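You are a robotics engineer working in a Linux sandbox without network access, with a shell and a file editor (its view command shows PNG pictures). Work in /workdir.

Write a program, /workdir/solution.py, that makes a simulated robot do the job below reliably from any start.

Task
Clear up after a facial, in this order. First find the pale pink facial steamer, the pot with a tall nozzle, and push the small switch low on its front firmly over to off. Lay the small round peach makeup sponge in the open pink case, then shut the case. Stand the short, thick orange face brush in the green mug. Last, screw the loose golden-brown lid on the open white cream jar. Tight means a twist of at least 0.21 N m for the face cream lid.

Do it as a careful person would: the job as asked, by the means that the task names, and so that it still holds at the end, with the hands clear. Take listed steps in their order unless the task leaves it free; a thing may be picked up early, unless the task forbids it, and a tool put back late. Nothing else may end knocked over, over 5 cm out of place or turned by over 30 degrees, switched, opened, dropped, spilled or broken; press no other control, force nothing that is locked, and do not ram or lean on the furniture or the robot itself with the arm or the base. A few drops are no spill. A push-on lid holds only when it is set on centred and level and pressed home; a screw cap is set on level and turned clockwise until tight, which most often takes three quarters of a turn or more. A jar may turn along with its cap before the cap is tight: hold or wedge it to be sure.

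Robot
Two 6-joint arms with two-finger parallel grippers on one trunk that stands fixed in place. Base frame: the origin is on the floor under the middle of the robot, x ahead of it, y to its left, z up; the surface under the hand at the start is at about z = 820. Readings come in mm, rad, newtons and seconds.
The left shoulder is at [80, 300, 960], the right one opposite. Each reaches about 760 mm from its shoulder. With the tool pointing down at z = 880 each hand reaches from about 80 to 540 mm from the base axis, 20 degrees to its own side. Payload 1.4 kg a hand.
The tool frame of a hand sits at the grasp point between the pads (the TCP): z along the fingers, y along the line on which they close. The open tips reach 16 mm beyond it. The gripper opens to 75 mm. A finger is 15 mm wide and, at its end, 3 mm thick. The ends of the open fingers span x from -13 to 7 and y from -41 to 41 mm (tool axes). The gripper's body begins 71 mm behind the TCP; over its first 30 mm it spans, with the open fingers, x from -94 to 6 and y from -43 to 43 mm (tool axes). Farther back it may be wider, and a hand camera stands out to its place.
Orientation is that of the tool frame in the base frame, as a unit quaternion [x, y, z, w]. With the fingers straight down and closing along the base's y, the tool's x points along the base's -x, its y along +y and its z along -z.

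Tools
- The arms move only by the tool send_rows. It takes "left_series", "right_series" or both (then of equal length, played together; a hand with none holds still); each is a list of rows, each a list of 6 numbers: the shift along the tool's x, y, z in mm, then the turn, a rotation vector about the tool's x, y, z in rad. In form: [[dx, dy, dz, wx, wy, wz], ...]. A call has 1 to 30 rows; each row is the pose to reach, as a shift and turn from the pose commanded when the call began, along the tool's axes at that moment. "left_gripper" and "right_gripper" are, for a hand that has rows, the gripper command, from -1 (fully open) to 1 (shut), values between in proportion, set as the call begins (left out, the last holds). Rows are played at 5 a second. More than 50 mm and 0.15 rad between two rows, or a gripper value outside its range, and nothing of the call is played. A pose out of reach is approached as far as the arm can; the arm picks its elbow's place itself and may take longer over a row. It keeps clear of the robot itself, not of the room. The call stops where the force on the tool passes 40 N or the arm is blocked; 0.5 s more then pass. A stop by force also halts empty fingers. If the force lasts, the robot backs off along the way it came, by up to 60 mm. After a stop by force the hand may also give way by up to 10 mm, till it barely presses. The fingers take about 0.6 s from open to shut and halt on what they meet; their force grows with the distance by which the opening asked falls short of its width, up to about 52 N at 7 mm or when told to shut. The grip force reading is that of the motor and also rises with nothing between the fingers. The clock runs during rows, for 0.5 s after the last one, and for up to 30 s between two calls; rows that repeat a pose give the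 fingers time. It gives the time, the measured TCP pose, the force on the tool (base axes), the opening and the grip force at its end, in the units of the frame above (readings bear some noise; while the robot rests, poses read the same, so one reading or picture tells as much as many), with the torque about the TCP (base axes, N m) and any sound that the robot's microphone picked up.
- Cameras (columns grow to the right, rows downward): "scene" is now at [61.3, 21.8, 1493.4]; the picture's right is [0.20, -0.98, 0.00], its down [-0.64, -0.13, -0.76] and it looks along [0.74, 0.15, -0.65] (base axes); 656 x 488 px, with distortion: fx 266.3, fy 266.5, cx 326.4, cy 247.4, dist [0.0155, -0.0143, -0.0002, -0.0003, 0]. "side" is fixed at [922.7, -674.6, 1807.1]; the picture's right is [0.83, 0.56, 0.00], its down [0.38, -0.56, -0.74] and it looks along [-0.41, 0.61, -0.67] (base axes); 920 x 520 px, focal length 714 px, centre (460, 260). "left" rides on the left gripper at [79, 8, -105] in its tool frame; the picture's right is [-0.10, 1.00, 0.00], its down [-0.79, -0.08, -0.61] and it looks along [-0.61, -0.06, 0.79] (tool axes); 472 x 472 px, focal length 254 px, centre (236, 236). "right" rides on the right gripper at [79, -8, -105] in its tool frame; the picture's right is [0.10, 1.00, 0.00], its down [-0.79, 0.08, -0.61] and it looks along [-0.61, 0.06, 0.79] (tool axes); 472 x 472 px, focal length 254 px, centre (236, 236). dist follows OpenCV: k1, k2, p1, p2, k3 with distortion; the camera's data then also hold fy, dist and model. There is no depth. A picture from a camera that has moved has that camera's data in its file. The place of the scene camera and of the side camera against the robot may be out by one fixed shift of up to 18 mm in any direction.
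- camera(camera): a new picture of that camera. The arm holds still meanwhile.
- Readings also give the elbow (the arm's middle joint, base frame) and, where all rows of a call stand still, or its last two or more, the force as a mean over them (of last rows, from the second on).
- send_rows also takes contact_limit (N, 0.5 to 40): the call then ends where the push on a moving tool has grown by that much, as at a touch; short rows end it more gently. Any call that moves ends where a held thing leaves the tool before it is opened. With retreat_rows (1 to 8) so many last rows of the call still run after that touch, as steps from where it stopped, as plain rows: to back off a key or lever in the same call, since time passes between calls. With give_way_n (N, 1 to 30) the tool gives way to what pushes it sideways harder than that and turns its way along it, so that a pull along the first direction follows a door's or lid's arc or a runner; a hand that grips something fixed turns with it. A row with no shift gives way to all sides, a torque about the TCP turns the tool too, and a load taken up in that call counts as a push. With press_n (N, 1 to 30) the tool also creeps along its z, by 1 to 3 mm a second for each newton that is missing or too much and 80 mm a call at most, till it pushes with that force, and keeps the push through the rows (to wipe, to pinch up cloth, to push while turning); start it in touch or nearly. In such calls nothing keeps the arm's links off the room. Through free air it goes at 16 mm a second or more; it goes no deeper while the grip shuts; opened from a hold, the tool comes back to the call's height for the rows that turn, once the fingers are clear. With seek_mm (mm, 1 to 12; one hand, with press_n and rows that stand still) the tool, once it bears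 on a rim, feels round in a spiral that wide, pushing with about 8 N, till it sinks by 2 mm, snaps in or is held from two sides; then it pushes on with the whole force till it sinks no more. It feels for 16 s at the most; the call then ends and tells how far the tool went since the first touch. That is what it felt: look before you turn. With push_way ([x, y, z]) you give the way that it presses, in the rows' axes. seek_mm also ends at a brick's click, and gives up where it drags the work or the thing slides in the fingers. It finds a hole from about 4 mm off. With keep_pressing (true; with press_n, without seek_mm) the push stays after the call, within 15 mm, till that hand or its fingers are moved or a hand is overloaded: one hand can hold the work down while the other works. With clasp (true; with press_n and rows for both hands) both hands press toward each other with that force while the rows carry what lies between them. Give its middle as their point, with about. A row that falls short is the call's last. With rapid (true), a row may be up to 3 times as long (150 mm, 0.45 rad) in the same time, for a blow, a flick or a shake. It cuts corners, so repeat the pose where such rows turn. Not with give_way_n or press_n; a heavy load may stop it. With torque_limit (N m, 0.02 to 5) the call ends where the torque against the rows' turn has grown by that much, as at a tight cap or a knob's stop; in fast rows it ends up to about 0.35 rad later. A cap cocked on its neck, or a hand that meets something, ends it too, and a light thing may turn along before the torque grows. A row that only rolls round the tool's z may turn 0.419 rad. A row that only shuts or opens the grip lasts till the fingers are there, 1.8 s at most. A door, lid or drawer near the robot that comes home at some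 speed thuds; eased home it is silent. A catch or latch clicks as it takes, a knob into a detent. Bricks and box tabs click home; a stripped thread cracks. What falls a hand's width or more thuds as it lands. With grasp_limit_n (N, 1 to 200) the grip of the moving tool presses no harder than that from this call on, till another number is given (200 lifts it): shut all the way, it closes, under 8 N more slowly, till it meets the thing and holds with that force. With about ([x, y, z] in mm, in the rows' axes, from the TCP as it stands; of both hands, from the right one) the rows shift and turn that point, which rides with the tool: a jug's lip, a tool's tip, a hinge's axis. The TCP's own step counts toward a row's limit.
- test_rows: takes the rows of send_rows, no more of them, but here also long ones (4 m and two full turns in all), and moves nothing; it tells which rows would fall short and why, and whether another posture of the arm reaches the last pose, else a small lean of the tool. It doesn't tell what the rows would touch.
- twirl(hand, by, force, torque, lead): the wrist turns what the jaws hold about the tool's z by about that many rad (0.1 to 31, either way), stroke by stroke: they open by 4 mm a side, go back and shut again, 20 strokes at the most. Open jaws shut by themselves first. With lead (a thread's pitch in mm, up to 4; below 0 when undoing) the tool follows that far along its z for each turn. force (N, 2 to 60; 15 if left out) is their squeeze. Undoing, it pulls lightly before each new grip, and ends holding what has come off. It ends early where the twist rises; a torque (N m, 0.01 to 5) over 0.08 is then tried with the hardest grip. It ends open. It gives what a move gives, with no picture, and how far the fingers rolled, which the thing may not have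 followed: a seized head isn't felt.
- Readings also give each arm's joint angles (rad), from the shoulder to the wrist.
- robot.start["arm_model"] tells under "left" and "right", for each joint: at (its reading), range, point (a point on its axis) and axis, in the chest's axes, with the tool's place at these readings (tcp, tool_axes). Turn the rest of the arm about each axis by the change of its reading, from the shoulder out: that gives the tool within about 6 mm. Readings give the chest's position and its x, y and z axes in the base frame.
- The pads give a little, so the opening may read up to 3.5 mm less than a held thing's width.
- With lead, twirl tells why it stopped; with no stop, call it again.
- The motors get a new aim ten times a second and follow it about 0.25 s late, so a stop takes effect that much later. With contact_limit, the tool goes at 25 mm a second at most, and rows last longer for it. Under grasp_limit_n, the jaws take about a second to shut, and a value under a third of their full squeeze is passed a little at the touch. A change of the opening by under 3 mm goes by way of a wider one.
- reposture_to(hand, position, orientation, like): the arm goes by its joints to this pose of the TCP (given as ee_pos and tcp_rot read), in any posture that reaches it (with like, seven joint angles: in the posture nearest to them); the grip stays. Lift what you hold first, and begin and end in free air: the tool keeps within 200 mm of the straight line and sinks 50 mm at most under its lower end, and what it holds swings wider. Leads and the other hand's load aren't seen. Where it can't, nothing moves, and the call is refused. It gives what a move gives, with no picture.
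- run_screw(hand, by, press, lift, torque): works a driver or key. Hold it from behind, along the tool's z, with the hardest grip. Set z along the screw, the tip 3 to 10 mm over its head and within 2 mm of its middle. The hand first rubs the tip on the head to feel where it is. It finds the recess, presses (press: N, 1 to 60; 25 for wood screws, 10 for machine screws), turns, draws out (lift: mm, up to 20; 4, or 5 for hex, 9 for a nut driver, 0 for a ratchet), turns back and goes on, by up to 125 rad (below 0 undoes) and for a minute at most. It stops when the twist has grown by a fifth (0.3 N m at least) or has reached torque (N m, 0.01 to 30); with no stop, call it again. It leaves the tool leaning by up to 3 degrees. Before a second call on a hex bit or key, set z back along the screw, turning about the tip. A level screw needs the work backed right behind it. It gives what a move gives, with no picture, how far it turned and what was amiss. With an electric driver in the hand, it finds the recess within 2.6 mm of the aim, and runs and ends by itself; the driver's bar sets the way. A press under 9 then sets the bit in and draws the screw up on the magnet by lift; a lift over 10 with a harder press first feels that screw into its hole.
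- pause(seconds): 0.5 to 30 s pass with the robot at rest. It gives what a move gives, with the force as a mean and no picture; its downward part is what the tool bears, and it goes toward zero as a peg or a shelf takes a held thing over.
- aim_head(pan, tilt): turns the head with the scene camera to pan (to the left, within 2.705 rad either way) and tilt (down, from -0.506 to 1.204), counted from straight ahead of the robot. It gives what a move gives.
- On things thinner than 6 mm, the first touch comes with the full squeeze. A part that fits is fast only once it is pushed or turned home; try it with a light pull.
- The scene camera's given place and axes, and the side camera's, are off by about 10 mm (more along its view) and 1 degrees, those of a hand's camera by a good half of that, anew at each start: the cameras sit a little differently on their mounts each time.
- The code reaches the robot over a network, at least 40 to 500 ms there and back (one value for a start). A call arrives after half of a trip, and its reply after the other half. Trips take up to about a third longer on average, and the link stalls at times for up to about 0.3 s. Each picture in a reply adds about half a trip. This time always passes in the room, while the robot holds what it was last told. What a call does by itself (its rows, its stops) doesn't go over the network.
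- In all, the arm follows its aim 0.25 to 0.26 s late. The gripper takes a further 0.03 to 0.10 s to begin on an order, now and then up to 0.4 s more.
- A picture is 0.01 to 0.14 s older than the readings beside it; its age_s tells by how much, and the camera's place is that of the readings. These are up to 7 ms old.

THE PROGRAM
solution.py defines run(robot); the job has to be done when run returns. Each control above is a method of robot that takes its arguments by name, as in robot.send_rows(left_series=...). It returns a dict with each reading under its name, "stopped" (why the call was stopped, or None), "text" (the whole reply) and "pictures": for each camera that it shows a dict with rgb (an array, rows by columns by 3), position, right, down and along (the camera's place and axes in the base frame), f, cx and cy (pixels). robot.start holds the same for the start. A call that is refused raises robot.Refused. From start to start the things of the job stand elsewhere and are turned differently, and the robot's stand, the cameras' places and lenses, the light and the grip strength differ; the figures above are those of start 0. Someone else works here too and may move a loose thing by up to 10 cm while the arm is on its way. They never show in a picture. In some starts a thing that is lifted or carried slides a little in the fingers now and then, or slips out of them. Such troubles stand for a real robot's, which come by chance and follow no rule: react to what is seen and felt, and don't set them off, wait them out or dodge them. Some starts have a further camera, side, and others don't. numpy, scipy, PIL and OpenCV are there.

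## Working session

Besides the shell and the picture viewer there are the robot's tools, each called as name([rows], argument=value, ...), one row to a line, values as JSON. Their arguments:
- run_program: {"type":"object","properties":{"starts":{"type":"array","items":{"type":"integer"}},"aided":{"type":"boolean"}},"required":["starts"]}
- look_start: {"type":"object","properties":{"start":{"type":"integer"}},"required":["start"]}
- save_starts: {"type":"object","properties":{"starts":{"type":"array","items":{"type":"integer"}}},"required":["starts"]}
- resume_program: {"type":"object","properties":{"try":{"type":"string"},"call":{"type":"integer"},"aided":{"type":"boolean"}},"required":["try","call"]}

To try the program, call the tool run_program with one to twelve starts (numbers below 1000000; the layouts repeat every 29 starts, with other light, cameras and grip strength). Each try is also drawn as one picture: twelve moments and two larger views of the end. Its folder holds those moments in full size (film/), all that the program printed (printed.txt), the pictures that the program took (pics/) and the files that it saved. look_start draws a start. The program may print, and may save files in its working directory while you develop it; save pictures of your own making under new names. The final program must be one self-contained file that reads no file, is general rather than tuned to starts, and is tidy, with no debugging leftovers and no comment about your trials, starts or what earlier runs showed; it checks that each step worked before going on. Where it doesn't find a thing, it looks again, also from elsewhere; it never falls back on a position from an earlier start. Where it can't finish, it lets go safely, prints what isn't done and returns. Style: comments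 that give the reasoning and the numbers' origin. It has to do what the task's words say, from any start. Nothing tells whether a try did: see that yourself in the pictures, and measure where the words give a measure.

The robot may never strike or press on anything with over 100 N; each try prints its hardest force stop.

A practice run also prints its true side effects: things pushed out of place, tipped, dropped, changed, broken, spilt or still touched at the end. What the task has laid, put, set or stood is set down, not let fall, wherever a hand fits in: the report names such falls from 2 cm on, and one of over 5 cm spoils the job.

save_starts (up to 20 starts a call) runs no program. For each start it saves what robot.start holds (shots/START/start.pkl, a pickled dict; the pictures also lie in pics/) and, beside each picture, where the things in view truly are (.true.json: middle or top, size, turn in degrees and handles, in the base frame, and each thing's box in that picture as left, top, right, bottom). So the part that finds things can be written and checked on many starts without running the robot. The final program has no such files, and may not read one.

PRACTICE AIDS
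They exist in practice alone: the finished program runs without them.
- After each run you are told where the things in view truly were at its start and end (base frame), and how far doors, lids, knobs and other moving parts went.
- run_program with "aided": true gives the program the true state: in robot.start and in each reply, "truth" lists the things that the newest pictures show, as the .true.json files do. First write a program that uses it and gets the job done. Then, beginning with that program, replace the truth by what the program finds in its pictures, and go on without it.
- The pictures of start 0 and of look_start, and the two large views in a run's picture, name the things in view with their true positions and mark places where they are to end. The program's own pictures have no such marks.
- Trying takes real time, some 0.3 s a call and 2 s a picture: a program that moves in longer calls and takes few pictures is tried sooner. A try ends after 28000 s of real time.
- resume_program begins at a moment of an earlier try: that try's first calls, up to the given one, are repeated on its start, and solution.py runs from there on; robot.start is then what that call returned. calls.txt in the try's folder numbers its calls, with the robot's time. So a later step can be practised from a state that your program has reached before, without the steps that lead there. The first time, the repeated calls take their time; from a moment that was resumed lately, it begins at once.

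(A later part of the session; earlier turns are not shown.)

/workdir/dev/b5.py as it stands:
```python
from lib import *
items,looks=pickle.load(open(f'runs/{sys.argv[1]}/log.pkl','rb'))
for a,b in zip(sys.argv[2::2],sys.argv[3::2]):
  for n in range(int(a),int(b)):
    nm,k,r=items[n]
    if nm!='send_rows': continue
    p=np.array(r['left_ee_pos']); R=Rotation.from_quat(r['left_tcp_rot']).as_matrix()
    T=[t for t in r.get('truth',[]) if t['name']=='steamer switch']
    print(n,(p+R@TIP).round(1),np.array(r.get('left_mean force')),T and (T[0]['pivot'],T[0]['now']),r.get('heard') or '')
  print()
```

```bash
cd /workdir && python3 dev/b5.py 018_start2 23 35 43 52; python3 dev/b5.py 018_start15 19 28 37 46; cut -c1-170 runs/018_start1/out.txt | grep -v settle | head -40
```

```text
23 [706.4 168.8 849.8] [ 8.05 -3.09 -0.27] ([727.0, 165.0, 836.0], 9.0) 
24 [705.8 169.3 854.9] [11.9  -3.68 -1.25] ([727.0, 165.0, 836.0], 9.0) 
26 [704.7 170.3 839.3] [ 8.89 -3.14 -0.02] ([727.0, 165.0, 836.0], 9.0) 
27 [702.9 171.3 830.7] [10.59 -3.81 -0.5 ] ([727.0, 165.0, 836.0], 9.0) 
28 [698.9 171.4 822.6] [-12.48   2.85   5.04] ([727.0, 165.0, 836.0], 9.0) 
29 [699.7 171.3 822.3] [-15.77   3.48   6.37] ([727.0, 165.0, 836.0], 9.0) 
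30 [702.  170.  822.5] [-13.75   2.26   7.  ] ([727.0, 165.0, 836.0], 9.0) 
31 [704.1 169.9 822.4] [-9.96  1.25  6.86] ([727.0, 165.0, 836.0], 9.0) 
32 [707.3 168.9 823. ] [-8.66  0.66  6.82] ([727.0, 165.0, 836.0], 9.0) 
33 [705.7 169.7 842. ] [11.   -3.06 -0.19] ([727.0, 165.0, 836.0], 8.9) 
34 [699.5 171.4 879. ] [ 3.2 -0.7 -2.4] ([727.0, 165.0, 836.0], 8.9) 

43 [703.7 170.6 835.8] [11.19 -3.18 -0.9 ] ([727.0, 165.0, 836.0], 8.9) 
44 [704.4 172.9 836.3] [-11.23   3.26   0.32] ([727.0, 165.0, 836.0], 8.9) 
45 [702.7 171.  831.7] [-11.     3.85   0.28] ([727.0, 165.0, 836.0], 8.9) 
46 [700.6 173.8 823.5] [-11.74   2.82   4.2 ] ([727.0, 165.0, 836.0], 8.9) 
47 [701.5 173.9 823.2] [-13.16   2.3    5.8 ] ([727.0, 165.0, 836.0], 8.9) 
48 [702.2 173.7 823.4] [-12.73   2.45   6.72] ([727.0, 165.0, 836.0], 8.9) 
49 [703.1 173.7 823.2] [-13.71   2.39   7.15] ([727.0, 165.0, 836.0], 8.9) 
50 [706.6 172.7 823.5] [-10.44   1.06   7.32] ([727.0, 165.0, 836.0], 8.9) 
51 [706.2 171.1 838.8] [11.75 -3.46 -0.16] ([727.0, 165.0, 836.0], 9.0) 

20 [706.7 223.1 864.1] [-6.68 -0.11  0.71] ([727.0, 215.0, 836.0], 9.0) 
22 [701.4 215.  840.7] [ 9.36  1.41 -1.05] ([727.0, 215.0, 836.0], 9.0) 
23 [699.1 216.8 830.9] [-11.7   -0.23   5.39] ([727.0, 215.0, 836.0], 9.0) 
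24 [704.9 217.6 831. ] [-12.79   0.     5.52] ([727.0, 215.0, 836.0], 9.0) 
25 [709.1 218.5 830.9] [-13.06  -0.08   5.35] ([727.0, 215.0, 836.0], 9.0) 
26 [712.3 219.2 830.9] [-11.12   0.59   5.43] ([727.0, 215.0, 836.0], 8.8) 
27 [713.6 219.1 830.9] [-12.18   1.01   6.32] ([727.0, 215.0, 836.0], 8.8) 

37 [705.4 215.  847.4] [-4.53 -0.79 -1.01] ([727.0, 215.0, 836.0], 8.9) 
38 [703.4 217.2 843.9] [ 3.23  0.19 -0.86] ([727.0, 215.0, 836.0], 8.9) 
39 [700.8 215.1 840.8] [ 4.68  0.55 -0.7 ] ([727.0, 215.0, 836.0], 8.9) 
40 [701.  216.2 832.1] [-11.73  -0.31   4.98] ([727.0, 215.0, 836.0], 8.9) 
41 [704.9 216.7 832.1] [-11.42   0.22   5.4 ] ([727.0, 215.0, 836.0], 8.9) 
42 [709.  217.5 832. ] [-11.37   0.05   5.22] ([727.0, 215.0, 836.0], 8.9) 
43 [711.4 217.7 832.1] [-10.68   0.39   5.16] ([727.0, 215.0, 836.0], 8.3) 
44 [712.4 217.9 832.1] [-11.21   0.22   6.06] ([727.0, 215.0, 836.0], 5.5) 
45 [700.9 214.7 839.3] [11.97  2.   -1.85] ([727.0, 215.0, 836.0], -9.0) click

===== prepare #0
#3 travel left [ 359.9  300.  1030. ] q [-0. 84. 73. -0.  0.  0.] lean 12
#5 travel right [ 359.9 -300.  1030. ] q [ 0. 84. 72. -0. -0. -0.] lean 12
#8 look scene  brush:0.82/1.00 case:0.97/0.96 jar:0.69/0.69 lid:0.94/1.00 mug:0.95/0.86 sponge:0.94/1.00 steamer:-
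#10 look scene  brush:0.85/1.00/6.8 case:0.97/0.96/7.6 jar:0.80/0.80/4.8 lid:0.95/1.00/5.4 mug:0.96/0.89/4.7 sponge:0.95/1.00/7.3 steamer:-
    MOVED ['mug']
#12 look scene  brush:0.86/1.00/11.4 case:0.98/0.91/10.8 jar:0.77/0.77/8.1 lid:0.96/1.00/8.1 mug:0.95/0.89/11.3 sponge:0.95/1.00/10.9 steamer:-
#12 travel left [ 453.2  214.5 1007.9] q [-12.  69.  60. -10.   0.   0.] lean 20
#15 look left () brush:0.91/1.00/7.4 case:0.97/0.91/8.7 jar:0.81/0.81/7.7 lid:0.96/0.97/7.6 mug:0.86/0.69/5.8 sponge:0.92/0.96/8.4 steamer:-
#15 travel left [ 414.2  401.2 1007.9] q [ 16.  77.  70. -13.   0.   0.] lean 20
#17 look left () brush:0.94/1.00/7.2 mug:0.95/0.68/7.7 steamer:-
#17 travel left [541.5 217.  993.2] q [-10.  59.  50. -21.   0.   0.] lean 30
#19 look left () brush:0.95/1.00/1.0 case:0.96/0.95/1.0 jar:- lid:0.98/1.00/1.0 sponge:0.94/1.00/1.1 steamer:-
#19 travel left [417.4  56.3 993.2] q [-34.  73.  70. -27.   0.   0.] lean 30
#21 look left () brush:0.97/1.00/3.3 case:0.97/0.87/3.4 jar:0.86/0.86/3.4 lid:0.97/0.99/3.6 sponge:0.93/1.00/3.4 steamer:-
#21 travel left [ 334.4  219.3 1007.9] q [-16.  96.  90. -14.   0.   0.] lean 20
#23 look left () brush:0.89/1.00/0.5 case:- jar:0.74/0.74/0.4 lid:0.92/0.99/0.4 mug:0.99/0.71/0.5 sponge:0.88/1.00/0.5 steamer:-
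#23 travel left [521.6 382.4 993.2] q [ 10.  64.  58. -24.   0.   0.] lean 30
#25 look left () brush:0.95/1.00/0.3 steamer:-
#25 travel left [509.2  35.3 973.2] q [-31.  61.  62. -41.   0.   0.] lean 40
#27 look left () case:0.97/0.90/0.4 lid:0.98/1.00/0.3 sponge:0.94/0.96/0.4 steamer:-
#27 travel left [ 397.3 -101.6  973.2] q [-50.  60.  61. -41.   0.   0.] lean 40
#29 look left () case:0.98/0.95/0.2 steamer:-
!!!!! #29 Lost('the steamer is not where it was expected') ['prepare', 'need']
#34 travel left [ 359.9  300.  1030. ] q [-0. 84. 73. -0.  0.  0.] lean 12
#38 look scene  brush:0.83/1.00/1.0 case:0.98/0.93/1.3 jar:0.71/0.71/0.7 lid:0.93/1.00/0.9 mug:- mug:- sponge:0.94/1.00/1.2 steamer:-
    MOVED ['mug']
#40 look scene  brush:0.84/1.00/0.3 case:0.98/0.99/0.5 jar:0.75/0.75/0.3 lid:0.94/1.00/0.4 mug:0.82/0.50/3.2 sponge:0.95/1.00/0.5 steamer:-
    MOVED ['mug']
#42 look scene  brush:0.86/1.00/0.3 case:0.98/0.91/0.5 jar:0.81/0.81/0.2 lid:0.94/1.00/0.3 mug:0.71/0.53/4.1 sponge:0.95/1.00/0.4 steamer:-
#42 travel left [ 453.2  214.5 1007.9] q [-12.  69.  60. -10.   0.   0.] lean 20
#45 look left () steamer:-
#45 travel left [ 414.2  401.2 1007.9] q [ 16.  77.  70. -13.   0.   0.] lean 20
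#48 look left () brush:0.93/0.99/0.1 case:0.82/0.90/0.1 jar:0.85/0.85/0.1 lid:0.96/1.00/0.2 sponge:0.91/1.00/0.1 steamer:-
#48 travel left [541.5 217.  993.2] q [-10.  59.  50. -21.   0.   0.] lean 30
#50 look left () case:0.99/0.95/0.3 sponge:0.96/1.00/0.3 steamer:-
#50 travel left [417.4  56.3 993.2] q [-34.  73.  70. -27.   0.   0.] lean 30
#52 look left () steamer:-
#52 travel left [ 334.4  219.3 1007.9] q [-16.  96.  90. -14.   0.   0.] lean 20
#55 look left () steamer:-
```

```bash
cd /workdir && ls && wc -l src/*.py && cat build.sh
```

```text
all.txt
build.sh
dev
dump.py
dump2.py
pics
runs
shots
solution.py
src
start0
tr.py
v
  135 src/a_geom.py
   75 src/b_shapes.py
   97 src/c_view.py
  233 src/d_find.py
   89 src/e_belief.py
  178 src/f_arm.py
  129 src/g_room.py
  221 src/h_bench.py
  135 src/i_hands.py
  172 src/j_steps.py
  182 src/k_lid.py
   52 src/l_job.py
 1698 total
#!/bin/bash
# usage: build.sh [dev files...]  (no arguments: the final program)
cd /workdir
python3 - "$@" <<'P'
import glob,sys
parts=[open(f).read().strip('\n') for f in sorted(glob.glob('src/[a-z]_*.py'))]
if sys.argv[1:]: parts+=[open('dev/wrap.py').read()]+[open(f).read() for f in sys.argv[1:]]
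open('solution.py','w').write('\n\n\n'.join(parts)+'\n')
P
python3 -c "import ast;ast.parse(open('solution.py').read())"
```

```bash
cd /workdir && cat src/a_geom.py src/b_shapes.py src/c_view.py
```

```text
"""Clear up after a facial: steamer off, sponge into its case, case shut, brush into the mug, lid onto the jar.

The scene camera finds the things roughly.  Every picture, the hand cameras' too, is matched against the things'
outlines, and a Kalman filter learns from these matches both where the things stand and how far the cameras and
joints are off their readings.  All planning is done in that corrected frame.  Units are mm, rad and newtons.
"""
import math
from collections import namedtuple

import cv2
import numpy as np
from scipy.spatial.transform import Rotation

DEG = math.pi / 180
UP = np.array([0.0, 0.0, 1.0])
TABLE = 820.0  # the counter's height as the brief gives it; the filter absorbs what it is off by


class Trouble(Exception):
    """A step cannot be done, or did not work."""


class Lost(Trouble):
    """A thing is not where it was thought to be, in the hand or on the counter."""

    def __init__(self, name):
        super().__init__(f"the {name} is not where it was expected")
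        self.name = name


# ---------------------------------------------------------------------------------------------------- geometry

def unit(v):
    v = np.asarray(v, float)
    return v / (np.linalg.norm(v, axis=-1, keepdims=True) + 1e-12)


def norm(v):
    return np.linalg.norm(v, axis=-1)


def rot(vector):
    return Rotation.from_rotvec(np.asarray(vector, float)).as_matrix()


def rotvec(R):
    return Rotation.from_matrix(R).as_rotvec()


def heading(angle):
    return np.stack([np.cos(angle), np.sin(angle), np.zeros(np.shape(angle))], -1)


def about_z(angle):
    return rot(np.multiply.outer(angle, UP))


def tool_axes(azimuth, lean=0.0, roll=0.0):
    """Fingers down with the camera behind, rolled about their length, then leaned toward the azimuth."""
    tip = rot(np.multiply.outer(lean, [0.0, -1.0, 0.0]))
    return about_z(azimuth) @ tip @ about_z(roll) @ np.diag([-1.0, 1.0, -1.0])


def grid(*axes):
    return [g.ravel() for g in np.meshgrid(*axes, indexing="ij")]


class Chain:
    """An arm's kinematics in closed form, for any number of poses at once.

    Its own angles are: the swing of the arm's plane, the upper arm's rise, the elbow's bend, the wrist's pitch,
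    the wrist's lean out of the plane, and the roll.  The last two axes meet in one point, the wrist.
    """

    def __init__(self, model, chest):
        real = [0, 1, 3, 4, 5, 6]  # the third of the seven joints is a dummy
        point, axis = np.array(model["point"])[real] + chest, unit(np.array(model["axis"])[real])
        tcp = np.array(model["tcp"]) + chest
        axes = Rotation.from_matrix(np.array(model["tool_axes"]).T).as_matrix()
        wrist = point[5] + axis[5] * ((point[4] - point[5]) @ axis[5])
        self.foot = np.array([point[0, 0], point[0, 1], point[1, 2]])
        self.offset = norm(point[1] - self.foot)
        self.upper, self.fore, self.knuckle = norm(np.diff(np.vstack([point[1:4], wrist]), axis=0))
        self.wrist = axes.T @ (wrist - tcp)
        sign = np.sign([axis[0, 2], -1, 1, 1, axis[4, 0], axis[5, 2]])
        travel = (np.array(model["range"])[real] - np.array(model["at"])[real, None]) * sign[:, None]
        self.limits = np.sort(self.solve(tcp, axes)[0][:, None] + travel)

    def solve(self, p, R):
        """Angles for a TCP pose, and the reach that is left over (below 0 where the pose is too far)."""
        w = p + R @ self.wrist - self.foot
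        swing = np.arctan2(w[..., 1], w[..., 0])
        out, x, z = heading(swing), R[..., 0], R[..., 2]
        pitch = np.arctan2((z * out).sum(-1), -z[..., 2])
        r = norm(w[..., :2]) - self.offset - self.knuckle * np.sin(pitch)
        h = w[..., 2] + self.knuckle * np.cos(pitch)
        span = np.hypot(r, h)
        bend = np.arccos(np.clip((span ** 2 - self.upper ** 2 - self.fore ** 2) / (2 * self.upper * self.fore), -1, 1))
        rise = np.arctan2(h, r) + np.arctan2(self.fore * np.sin(bend), self.upper + self.fore * np.cos(bend))
        hinge = out * np.cos(pitch)[..., None] + UP * np.sin(pitch)[..., None]
        lean = np.arcsin(np.clip((z * np.cross(UP, out)).sum(-1), -1, 1))
        roll = np.arctan2((x * np.cross(z, hinge)).sum(-1), -(x * hinge).sum(-1))
        q = np.stack(np.broadcast_arrays(swing, rise, bend, rise - bend - pitch, lean, roll), -1)
        return q, self.upper + self.fore - span

    def slack(self, q):
        """How far the angles are from the nearest joint stop."""
        return np.minimum(q - self.limits[:, 0], self.limits[:, 1] - q).min(-1)

    def links(self, q):
        """TCP pose, and the places of the elbow, the pitch joint and the wrist."""
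        swing, rise, bend, flex, lean, roll = np.moveaxis(q, -1, 0)
        out = heading(swing)

        def in_plane(angle):
            return out * np.cos(angle)[..., None] + UP * np.sin(angle)[..., None]

        elbow = self.foot + self.offset * out + self.upper * in_plane(rise)
        joint = elbow + self.fore * in_plane(rise - bend)
        hinge, ahead = in_plane(rise - bend - flex), in_plane(rise - bend - flex - math.pi / 2)
        wrist = joint + self.knuckle * ahead
        z = ahead * np.cos(lean)[..., None] + np.cross(UP, out) * np.sin(lean)[..., None]
        x = np.cross(z, hinge) * np.sin(roll)[..., None] - hinge * np.cos(roll)[..., None]
        R = np.stack([x, np.cross(z, x), z], -1)
        return wrist - R @ self.wrist, R, elbow, joint, wrist

    def pose(self, q):
        return self.links(np.asarray(q))[:2]

    def torques(self, q, point, force):
        """The joint torques (N m) with which a point of the tool exerts a force."""
        p, R = self.pose(np.vstack([q, q + 1e-5 * np.eye(6)]))
        spots = p + R @ point
        return (spots[1:] - spots[0]) @ force / 1e-5 / 1000


# ------------------------------------------------------------------------------------------------------ shapes
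# A thing's pose is seven numbers: its foot (x, y, z), two tilts, its turn, and the angle of its hinged part.
# Its shape is a list of convex parts.  The sizes were measured in close pictures.

SPONGE_R, SPONGE_H = 26.8, 27.5
CASE_L, CASE_W, CASE_H = 50.0, 34.0, 35.5  # half length, half width, height; the hinge is on its +y side
HINGE = np.array([0.0, 34.0, 38.0])
BRUSH = [(0, 10.5), (5, 12.3), (27, 15.5), (40, 13.8), (71, 8.0), (81, 8.3), (103, 10.6), (112, 6.1), (118, 1.8)]
MUG_R, MUG_H = 38.0, 98.0
JAR_R, JAR_H, NECK_R = 30.0, 46.2, 26.7
LID_R, LID_H = 29.9, 13.0
PIVOT = np.array([0.0, 0.0, 16.0])  # the steamer's frame sits under its rocker's axle, x pointing into the pot
CIRCLE = heading(np.linspace(0, 2 * math.pi, 48, endpoint=False))


def lathe(profile):
    """Points on a body of revolution, from (height, radius) pairs."""
    return np.vstack([r * CIRCLE + z * UP for z, r in profile])


def rounded_box(low, high, radius):
    corners = np.stack(grid(*zip(np.add(low, radius), np.subtract(high, radius))), -1)
    ball = lathe([(math.sin(a), math.cos(a)) for a in np.linspace(-1.57, 1.57, 5)])[::4]
    return (corners[:, None] + ball * radius).reshape(-1, 3)


def case_ring(z, inset=0.0, corner=16.5):
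    return np.sign(CIRCLE + 1e-9) * [CASE_L - corner, CASE_W - corner, 0] + CIRCLE * (corner - inset) + z * UP


SWITCH_BOX = rounded_box([3, -34.7, -0.5], [30.5, 24, 28.5], 5)
PARTS = {
    "sponge": [lathe([(SPONGE_H / 2 * (1 + np.sign(a) * abs(math.sin(a)) ** 1.1), SPONGE_R * math.cos(a) ** 1.1)
                      for a in np.linspace(-1.5, 1.5, 15)])],
    "brush": [lathe(BRUSH[:5]), lathe(BRUSH[4:6]), lathe(BRUSH[5:])],
    "mug": [lathe([(0, 32.5), (3, 34), (MUG_H, MUG_R)])],
    "lid": [lathe([(0, LID_R), (10.3, LID_R), (11.6, LID_R - 0.4), (LID_H, 26)])],
    "jar": [lathe([(JAR_H, NECK_R)]), lathe([(36, NECK_R), (JAR_H, NECK_R)]),
            lathe([(0, 27.5), (4, JAR_R), (31, JAR_R), (35, 28)])],
    "case": [np.vstack([case_ring(0, 5.4), case_ring(6), case_ring(CASE_H)]),
             np.vstack([case_ring(36, 0.5), case_ring(40.2, 0.5)])],
    "switch": [rounded_box([-4, -10, 6], [1, 10, 25], 0.8), SWITCH_BOX],
    "steamer": [lathe([(2, 53), (20, 57.5), (45, 57), (80, 53), (113, 40)]) + [82.5, -5.3, 0], SWITCH_BOX],
}
HEIGHT = {"sponge": SPONGE_H, "brush": 118, "mug": MUG_H, "lid": LID_H, "jar": JAR_H, "case": 60, "switch": 30,
          "steamer": 115}


def attitude(pose):
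    return about_z(pose[5]) @ rot([pose[3], pose[4], 0])


def place(points, pose):
    return pose[:3] + np.asarray(points, float) @ attitude(pose).T


def swung(points, angle):
    """Points of the shut case lid, in the case's frame, once it stands open by an angle."""
    return HINGE + (np.asarray(points, float) - HINGE) @ rot([-angle, 0, 0]).T


def shape(name, pose):
    parts = list(PARTS[name])
    if name == "case":
        parts[1] = swung(parts[1], pose[6])
    if name == "switch":
        parts[0] = PIVOT + (parts[0] - PIVOT) @ rot([0, pose[6], 0]).T
    foot, axes = pose[:3], attitude(pose)
    return [foot + part @ axes.T for part in parts]


def standing(x, y, turn=0.0, hinge=0.0):
    return np.array([x, y, TABLE, 0.0, 0.0, turn, hinge])

# ---------------------------------------------------------------------------------------------------- pictures

# Colours relative to the counter's, on the plane of log(R/G) and log(G/B), where shade makes no difference:
# hue and its tolerance in degrees, least and greatest saturation, least brightness.
COLOURS = {
    "sponge": (20, 22, 0.11, 0.55, 0.35), "brush": (26, 19, 0.36, 9, 0.2), "lid": (68, 26, 0.24, 9, 0.1),
    "mug": (163, 32, 0.13, 9, 0.15), "case": (-20, 24, 0.11, 1.2, 0.2), "steamer": (12, 32, 0.07, 0.7, 0.3),
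    "switch": (16, 22, 0.22, 0.8, 0.2), "jar": (0, 999, -1, 0.13, 0.5),
}


def ramp(value, width):
    """A soft step from 0 to 1."""
    return np.clip(0.5 + value / width, 0, 1)


def blur(image, sigma):
    return cv2.GaussianBlur(image, (0, 0), sigma)


def sample(image, pixels):
    pixels = np.asarray(pixels, np.float32)
    flat = pixels.reshape(len(pixels), -1, 2)
    values = cv2.remap(image, flat[..., 0], flat[..., 1], cv2.INTER_LINEAR, borderMode=cv2.BORDER_REPLICATE)
    return values.reshape(pixels.shape[:-1] + image.shape[2:])


def paint(image, polygon, value=1):
    cv2.fillPoly(image, [np.round(np.clip(polygon, -9e3, 9e3) * 8).astype(np.int32)], value, shift=3)


def grown(mask, pixels):
    return cv2.dilate(mask, cv2.getStructuringElement(cv2.MORPH_ELLIPSE, (2 * pixels + 1,) * 2))


def summit(before, at, after):
    """Where between three samples a peak really lies."""
    return np.clip(0.5 * (before - after) / np.minimum(before - 2 * at + after, -1e-9), -0.5, 0.5)


def camera_pose(picture):
    axes = np.array([picture["right"], picture["down"], picture["along"]]).T
    return np.array(picture["position"], float), Rotation.from_matrix(axes).as_matrix()


class View:
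    """A picture with its lens.  `eye` is the camera's place and axes, `blind` marks the robot's own gripper."""

    def __init__(self, picture):
        self.rgb = picture["rgb"].astype(np.float32)
        self.size = np.array(self.rgb.shape[1::-1])
        self.focal = np.array([picture["f"], picture.get("fy", picture["f"])])
        self.centre = np.array([picture["cx"], picture["cy"]]) - 0.5  # counted from the first pixel's middle
        self.distortion = np.array(picture.get("dist", np.zeros(5)), float)
        self.eye = camera_pose(picture)
        self.blind = np.zeros(self.rgb.shape[:2], np.uint8)

    def project(self, points, eye=None):
        position, axes = eye or self.eye
        local = (np.asarray(points, float) - position) @ axes
        flat = local[..., :2] / np.maximum(local[..., 2:], 5.0)
        r2 = np.minimum((flat * flat).sum(-1, keepdims=True), 2.5)  # the lens formula holds only inside the picture
        return flat * (1 + r2 * (self.distortion[0] + r2 * self.distortion[1])) * self.focal + self.centre

    def cast(self, pixel, height):
        """The point at a given height that a pixel shows."""
        flat = (np.reshape(pixel, (1, 1, 2)) - self.centre) / self.focal
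        ray = self.eye[1] @ np.append(cv2.undistortPoints(flat, np.eye(3), self.distortion), 1)
        return self.eye[0] + ray * (height - self.eye[0][2]) / min(ray[2], -1e-3)

    def shows(self, pixels, hidden):
        within = (pixels > 3).all(-1) & (pixels < self.size - 4).all(-1)
        column, row = np.moveaxis(np.clip(np.round(pixels), 0, self.size - 1).astype(int), -1, 0)
        return within & (hidden[row, column] == 0)

    def balance(self, white=None):
        """Take out the camera's colour cast, by what is seen of the grey counter within the arms' reach."""
        x, y = grid(np.arange(350, 700, 7), np.arange(-250, 520, 7))
        spots = self.project(np.column_stack([x, y, np.full(len(x), TABLE)]))
        spots = spots[self.shows(spots, self.blind)]
        if white is None:
            seen = sample(self.rgb, spots) if len(spots) > 100 else self.rgb[self.blind == 0]
            white = np.median(seen[seen[:, 1] >= np.percentile(seen[:, 1], 30)], axis=0)
        self.white = white
        level = blur(self.rgb + 4, 0.8) / (white + 4).astype(np.float32)
        red, green, blue = np.moveaxis(level, -1, 0)
        a, b = np.log(red / green), np.log(green / blue)
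        self.hue, self.saturation, self.light = np.arctan2(b, a) / DEG, np.hypot(a, b), level.max(-1)
        # Shadows have edges of brightness only, so colour differences are given more weight.
        self.contrast = np.dstack([level.mean(-1), 2.5 * (red - green), 2.5 * (green - blue)])

    def colour(self, name):
        """How well each pixel has a thing's colour, from 0 to 1."""
        hue, spread, low, high, dark = COLOURS[name]
        off = abs((self.hue - hue + 180) % 360 - 180)
        return (ramp(spread - off, 10) * ramp(self.saturation - low, 0.05) * ramp(high - self.saturation, 0.06)
                * ramp(self.light - dark, 0.1)).astype(np.float32)
```

```bash
cd /workdir && cat src/d_find.py src/e_belief.py
```

```text
# ------------------------------------------------------------------------------------------- matching outlines

LAYERED = ("jar", "switch")  # their first parts show against the later ones; other things show as one patch
# How far a fit may stray from its first guess.  Height and tilt are left some freedom because the camera's own
# pose is not yet exact.
FREEDOM = np.array([30, 30, 8, 0.03, 0.03, 0.3, 0.08])
NUDGE = np.array([0.1, 0.1, 0.1, 0.002, 0.002, 0.002, 0.002])


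def hulls(view, name, pose):
    return [cv2.convexHull(view.project(part).astype(np.float32))[:, 0] for part in shape(name, pose)]


def silhouette(view, name, pose, corner, size):
    patch = np.zeros(size[::-1], np.float32)
    for index, hull in list(enumerate(hulls(view, name, pose)))[::-1]:
        paint(patch, hull - corner, float(name != "switch" or index > 0))  # the white rocker is a hole in its box
    return patch


class Sighting:
    """Points on a thing's expected outline, each with the nearest fitting edge in the picture."""

    def __init__(self, view, name, pose, hidden, colour, reach):
        self.view, self.name, self.pose, self.overlap = view, name, pose, 0.0
        self.trace(hidden)
        self.weight = np.zeros(len(self.pixels))
        if len(self.pixels):
            self.snap(colour, reach)

    def trace(self, hidden):
        parts = [self.view.project(part).astype(np.float32) for part in shape(self.name, self.pose)]
        rings = [cv2.convexHull(part, returnPoints=False).ravel() for part in parts]
        first, rows = 0, []
        for index, (part, ring) in enumerate(zip(parts, rings)):
            side = part[np.roll(ring, -1)] - part[ring]
            run = np.append(0, np.cumsum(norm(side)))
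            at = np.arange(0.5, run[-1], max(1.5, run[-1] / 90))
            k = np.searchsorted(run, at) - 1
            share = (at - run[k]) / (run[k + 1] - run[k])
            pixels = part[ring[k]] + share[:, None] * side[k]
            keep = self.view.shows(pixels, hidden)
            for other in range(index if self.name in LAYERED else len(parts)):
                if other != index:
                    hull = parts[other][rings[other]]
                    keep &= np.array([cv2.pointPolygonTest(hull, p.tolist(), True) < -0.7 for p in pixels], bool)
            sign = np.full(len(k), -1 if self.name == "switch" and index == 0 else 1)
            outward = unit(side[k][:, ::-1] * [1, -1]) * sign[:, None]
            rows.append(np.column_stack([first + ring[k], first + np.roll(ring, -1)[k], share, pixels, outward])[keep])
            first += len(part)
        rows = np.vstack(rows)
        self.ends, self.share = rows[:, :2].astype(int), rows[:, 2:3]
        self.pixels, self.normals = rows[:, 3:5], rows[:, 5:]

    def snap(self, colour, reach):
        """Move each point along its normal to the sharpest edge that has the thing's colour on its inner side."""
        steps = np.arange(-reach - 3, reach + 3.1, 0.5)
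        lines = self.pixels[:, None] + steps[:, None] * self.normals[:, None]
        aside = self.normals[:, None, ::-1] * [1, -1]
        profile = sum(sample(self.view.contrast, lines + k * aside) for k in (-1, 0, 1)) / 3
        slope = norm(profile[:, 6:-4] - profile[:, 4:-6])
        peak = (slope[:, 1:-1] >= slope[:, :-2]) & (slope[:, 1:-1] > slope[:, 2:])
        along = sample(colour, lines)
        inner, outer = (along[:, :-12] + along[:, 3:-9]) / 2, along[:, 12:]
        fits = inner if self.name == "jar" else np.clip(inner - outer, 0, 1)  # the jar is as grey as the counter
        score = peak * slope[:, 1:-1] * fits * np.exp(-0.5 * (steps[6:-6] / reach) ** 2)
        rows, best = np.arange(len(score)), score.argmax(1)
        shift = steps[best + 6] + 0.5 * summit(*(slope[rows, best + k] for k in range(3)))
        self.pixels = self.pixels + shift[:, None] * self.normals
        self.weight = np.clip(score[rows, best] / 0.02 - 0.3, 0, 1)  # the counter's mottling stays under 0.01

    def points(self, pose):
        corners = np.vstack(shape(self.name, pose))
        return corners[self.ends[:, 0]] * (1 - self.share) + corners[self.ends[:, 1]] * self.share

    def misses(self, pose, eye=None):
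        return ((self.view.project(self.points(pose), eye) - self.pixels) * self.normals).sum(-1)

    def slopes(self, pose, eye=None):
        base = self.misses(pose, eye)
        return np.column_stack([(self.misses(pose + d, eye) - base) / d.sum() for d in np.diag(NUDGE)])

    def trust(self, misses, scale=0.7):
        return self.weight / (1 + (misses / scale) ** 2) ** 2

    def settle(self, guess, freedom, scale):
        J = self.slopes(self.pose) * freedom
        for _ in range(3):
            misses = self.misses(self.pose)
            w = self.trust(misses, scale)
            step = np.linalg.solve(J.T @ (J * w[:, None]) + np.eye(7),
                                   -J.T @ (w * misses) - (self.pose - guess) / freedom)
            self.pose = self.pose + step * freedom

    @property
    def support(self):
        """The share of the visible outline that lies on edges."""
        return (self.weight * (abs(self.misses(self.pose)) < 1.0)).mean() if len(self.weight) >= 12 else 0.0


def fit(view, name, guess, hidden, colour, freedom=FREEDOM):
    pose = guess
    for reach in (2, 2, 1.5) if name == "jar" else (7, 4, 2.5, 2):
        sighting = Sighting(view, name, pose, hidden, colour, reach)
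        if sighting.weight.sum() < 8:
            return None
        sighting.settle(guess, freedom, reach / 2)
        pose = sighting.pose
    sighting.overlap = sighting.support if name == "jar" else slide(view, name, pose, hidden, colour, 0)[0]
    return sighting


def middle(name, pose):
    return place([0, 0, HEIGHT[name] / 2], pose)


def slide(view, name, pose, hidden, colour, reach):
    """Slide a thing's silhouette over the picture to where it best covers its colour: the overlap and the pose."""
    ring = np.vstack(hulls(view, name, pose))
    corner = np.floor(ring.min(0)).astype(int) - 5
    size = np.ceil(ring.max(0)).astype(int) + 6 - corner
    if size.max() > 700:
        return 0.0, pose
    patch = silhouette(view, name, pose, corner, size)
    around = grown(patch, 4)
    window = tuple(map(int, size + 2 * reach))
    shift = np.float32([[1, 0, reach - corner[0]], [0, 1, reach - corner[1]]])
    seen = cv2.warpAffine((hidden == 0).astype(np.float32), shift, window)
    found = cv2.warpAffine(colour, shift, window) * seen
    both, expected, present = (cv2.matchTemplate(a, b, cv2.TM_CCORR) for a, b in
                               ((found, patch), (seen, patch), (found, around)))
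    overlap = 2 * both / (np.maximum(expected, 0.3 * patch.sum()) + present + 5)
    row, column = np.unravel_index(overlap.argmax(), overlap.shape)
    centre = middle(name, pose)
    moved = pose.copy()
    moved[:3] += view.cast(view.project(centre) + [column - reach, row - reach], centre[2]) - centre
    return float(overlap.max()), moved


def patches(view, name, near, radius, colour):
    """Poses at which patches of a thing's colour and of about its size lie."""
    _, _, stats, centres = cv2.connectedComponentsWithStats((colour > 0.5).astype(np.uint8))
    found = []
    for area, pixel in zip(stats[1:, cv2.CC_STAT_AREA], centres[1:]):
        if area < 25:
            continue
        pose, centre = near.copy(), np.vstack(shape(name, near)).mean(0)
        pose[:3] += view.cast(pixel, centre[2]) - centre
        if norm(pose[:2] - near[:2]) < radius:
            ratio = area / (1 + max(map(cv2.contourArea, hulls(view, name, pose))))
            if 0.15 < ratio < 8:
                found.append((abs(math.log(ratio)), pose))
    return [pose for _, pose in sorted(found, key=lambda item: item[0])[:5]]


def rims(view, near, radius, hidden, colour):
    """Poses at which the jar's outlines lie on edges: it has no colour to be found by."""
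    gx, gy = (cv2.Sobel(view.contrast[..., 0], cv2.CV_32F, *d) / 8 * (hidden == 0) for d in ((1, 0), (0, 1)))
    slope, found = np.dstack([gx, gy]), []
    tile = 50.0  # within this much the outline keeps its form
    count = math.ceil(radius / tile - 0.5)
    for offset in np.column_stack(grid(*[np.arange(-count, count + 1) * tile] * 2)):
        pose = near + np.append(offset, np.zeros(5))
        if norm(offset) > radius + tile / 2 or not view.shows(view.project(middle("jar", pose)), view.blind * 0):
            continue
        outline = Sighting(view, "jar", pose, view.blind * 0, colour, 1)
        if len(outline.ends) < 20:
            continue
        step = np.clip(norm(pose[:3] - view.eye[0]) / view.focal[0], 1.0, 2.5)
        shifts = np.column_stack(grid(*[np.arange(-tile / 2, tile / 2, step)] * 2, [0.0]))
        pixels, normals = view.project(outline.points(pose)[::2] + shifts[:, None]), outline.normals[::2]
        g = sample(slope, pixels)
        across, along = abs((g * normals).sum(-1)), abs((g * normals[:, ::-1] * [1, -1]).sum(-1))
        score = np.clip((across - 1.5 * along) / 0.02, -0.3, 1).mean(1)
        score *= sample(colour, pixels - 3 * normals).mean(1) ** 2
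        for _ in range(3):  # its nested rings also match one another
            best = shifts[score.argmax()]
            found.append((score.max(), pose + np.append(best, np.zeros(4))))
            score[norm(shifts - best) < 3] = 0
    return [pose for _, pose in sorted(found, key=lambda item: -item[0])[:5]]


def attitudes(name, pose):
    """The ways in which a thing can have come to rest at a place."""
    turns = np.arange(0, 360, 15) * DEG
    if name == "case":
        return [np.array([*pose[:5], turn, pose[6]]) for turn in turns]
    if name == "brush":
        centre = middle(name, pose)
        lying = [np.array([*(centre - heading(turn) * HEIGHT[name] / 2)[:2], TABLE + 15.5, 0, 92 * DEG, turn, 0])
                 for turn in turns]
        return lying if abs(pose[4]) > 1 else [pose]
    return [pose]


def find(view, name, near, radius, hidden, turned=False, freedom=FREEDOM):
    """The best sighting of a thing within a radius of a pose, or None.  With `turned` any attitude is tried."""
    colour = view.colour(name) * (hidden == 0)
    if name == "jar":
        guesses = rims(view, near, radius, hidden, colour)
    else:
        seeds = [near] + patches(view, name, near, radius, colour)
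        seeds = [pose for seed in seeds for pose in (attitudes(name, seed) if turned else [seed])]
        slid = sorted((slide(view, name, pose, hidden, colour, 25) for pose in seeds), key=lambda item: -item[0])
        guesses = [pose for overlap, pose in slid[:4 if turned else 2] if overlap > max(0.4, slid[0][0] - 0.1)]
    sightings = [fit(view, name, guess, hidden, colour, freedom) for guess in guesses]
    sightings = [s for s in sightings if s and s.overlap > 0.55 and s.support > 0.4
                 and norm((middle(name, s.pose) - middle(name, near))[:2]) < radius]
    return max(sightings, key=lambda s: s.overlap + s.support, default=None)


# The outline of one finger as its camera sees it, in the tool frame with the jaws shut; fitted to pictures.
FINGER = np.array([[5, 31, -66], [7, 6.6, -12.5], [7, 1.5, 16], [7, 0, 16], [-4, 0, 15], [-41, 0, -30], [-80, 0, -66]])
PALM = np.array([[12, -90, -59], [12, 90, -59], [50, 90, -110], [50, -90, -110]])


def finger(width, side):
    return (FINGER + [0, width / 2, 0]) * [1, side, 1]


def fingertip(view, mount, width, side):
    """Where a fingertip is in the picture, to within 30 px of where the mount puts it; None if it is unclear."""
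    outline = view.project(finger(width, side), mount)
    corner = np.round(outline[2]).astype(int) - [14, 8]
    fine = np.ones((128, 116), np.float32)
    paint(fine, (outline - corner + 0.5) * 4 - 0.5, 0)
    template = blur(cv2.resize(fine, (29, 32), interpolation=cv2.INTER_AREA), 0.9)
    x, y = corner - 30
    light = view.rgb[y:y + 92, x:x + 89].max(-1)
    match = cv2.matchTemplate(np.minimum(light, np.median(light[:60])), template, cv2.TM_CCOEFF_NORMED)
    row, column = np.add(np.unravel_index(match[1:-1, 1:-1].argmax(), (59, 59)), 1)
    shift = [column + summit(*match[row, column - 1:column + 2]), row + summit(*match[row - 1:row + 2, column])]
    return outline[2] + shift - 30 if match[row, column] > 0.93 else None
# ------------------------------------------------------------------------------------------------------ belief

ON_COUNTER = np.array([40, 40, 0.4, 0.004, 0.004, 0.5, 0.03])  # the spread of a pose that was just found
SHOVED = np.array([60, 60, 0, 0, 0, 0.6, 0])  # what another person's hand can do to it


class Belief:
    """A Kalman filter over named blocks of numbers: the things' poses and the errors of arms and cameras."""

    def __init__(self):
        self.slots, self.mean, self.covariance = {}, np.zeros(0), np.zeros((0, 0))

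    def __contains__(self, name):
        return name in self.slots

    def __getitem__(self, name):
        return self.mean[self.slots[name]]

    def spread(self, name):
        return np.sqrt(np.diag(self.covariance)[self.slots[name]])

    def put(self, name, value, spread):
        if name not in self:
            self.slots[name] = len(self.mean) + np.arange(len(value))
            self.mean, self.covariance = np.pad(self.mean, (0, len(value))), np.pad(self.covariance, (0, len(value)))
        self.fade(name, 0, spread)
        self.mean[self.slots[name]] = value

    def fade(self, name, keep, spread):
        """Shrink a block toward zero by the factor `keep`, and add fresh uncertainty."""
        slot, factor = self.slots[name], np.ones(len(self.mean))
        factor[slot] = keep
        self.mean, self.covariance = self.mean * factor, self.covariance * np.outer(factor, factor)
        self.covariance[slot, slot] += np.square(spread) + 1e-12

    def solve(self, slopes, misses, loose=()):
        """Weigh misses of unit variance against the belief: the new mean and covariance, and the surprise."""
        root = np.linalg.cholesky(self.covariance + 1e-12 * np.eye(len(self.mean)))
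        for name in loose:
            root = np.hstack([root, np.eye(len(root))[:, self.slots[name]] * SHOVED])
        A = slopes @ root
        inverse = np.linalg.inv(np.eye(A.shape[1]) + A.T @ A)
        z = -inverse @ A.T @ misses
        return self.mean + root @ z, root @ inverse @ root.T, z @ z + norm(misses + A @ z) ** 2

    def measure(self, name, misses_of):
        """Learn from misses (in units of their noise) that depend on one block alone."""
        value, misses = self[name], misses_of(self[name])
        slopes = np.zeros((len(misses), len(self.mean)))
        slopes[:, self.slots[name]] = np.column_stack([misses_of(value + d) - misses
                                                       for d in 1e-4 * np.eye(len(value))]) / 1e-4
        self.mean, self.covariance, _ = self.solve(slopes, misses)

    def linearise(self, at, camera, eye_of, sightings):
        errors = at[self.slots[camera]]
        eye, others = eye_of(errors), [eye_of(errors + d) for d in 1e-4 * np.eye(len(errors))]
        rows = []
        for s in sightings:
            pose = at[self.slots[s.name]]
            points, misses, slopes = s.points(pose), s.misses(pose, eye), np.zeros((len(s.pixels), len(at)))
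            pixels = np.array([s.view.project(points, other) for other in others]) - s.view.project(points, eye)
            slopes[:, self.slots[camera]] = (pixels * s.normals).sum(-1).T / 1e-4
            slopes[:, self.slots[s.name]] = s.slopes(pose, eye)
            # Neighbouring edge points err together: an outline counts as ten points, each good to 0.3 px and
            # 0.3 mm, and as a whole it may look 0.3 px too fat or thin.
            noise = math.hypot(0.3, 0.3 * s.view.focal[0] / norm(points.mean(0) - eye[0]))
            weight = s.trust(s.misses(s.pose))
            weight = np.sqrt(weight * min(1, 10 / weight.sum())) / noise
            row = np.column_stack([slopes, misses + slopes @ (self.mean - at)]) * weight[:, None]
            share = 1 - 1 / math.sqrt(1 + (0.3 * norm(weight)) ** 2)
            rows.append(row - share * np.outer(unit(weight), unit(weight) @ row))
        rows = np.vstack(rows)
        return rows[:, :-1], rows[:, -1]

    def absorb(self, camera, eye_of, sightings):
        """Learn from one picture's sightings.  Returns the names of things that must have been moved."""
        at, moved = self.mean.copy(), []
        for s in sightings:
            at[self.slots[s.name]] = s.pose
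        system = self.linearise(at, camera, eye_of, sightings)
        while len(moved) < len(sightings):
            surprise, name = min((self.solve(*system, moved + [s.name])[2], s.name)
                                 for s in sightings if s.name not in moved)
            if self.solve(*system, moved)[2] - surprise < 20:  # chance gives about 3
                break
            moved.append(name)
        system = self.linearise(self.solve(*system, moved)[0], camera, eye_of, sightings)
        self.mean, self.covariance, _ = self.solve(*system, moved)
        return moved
```

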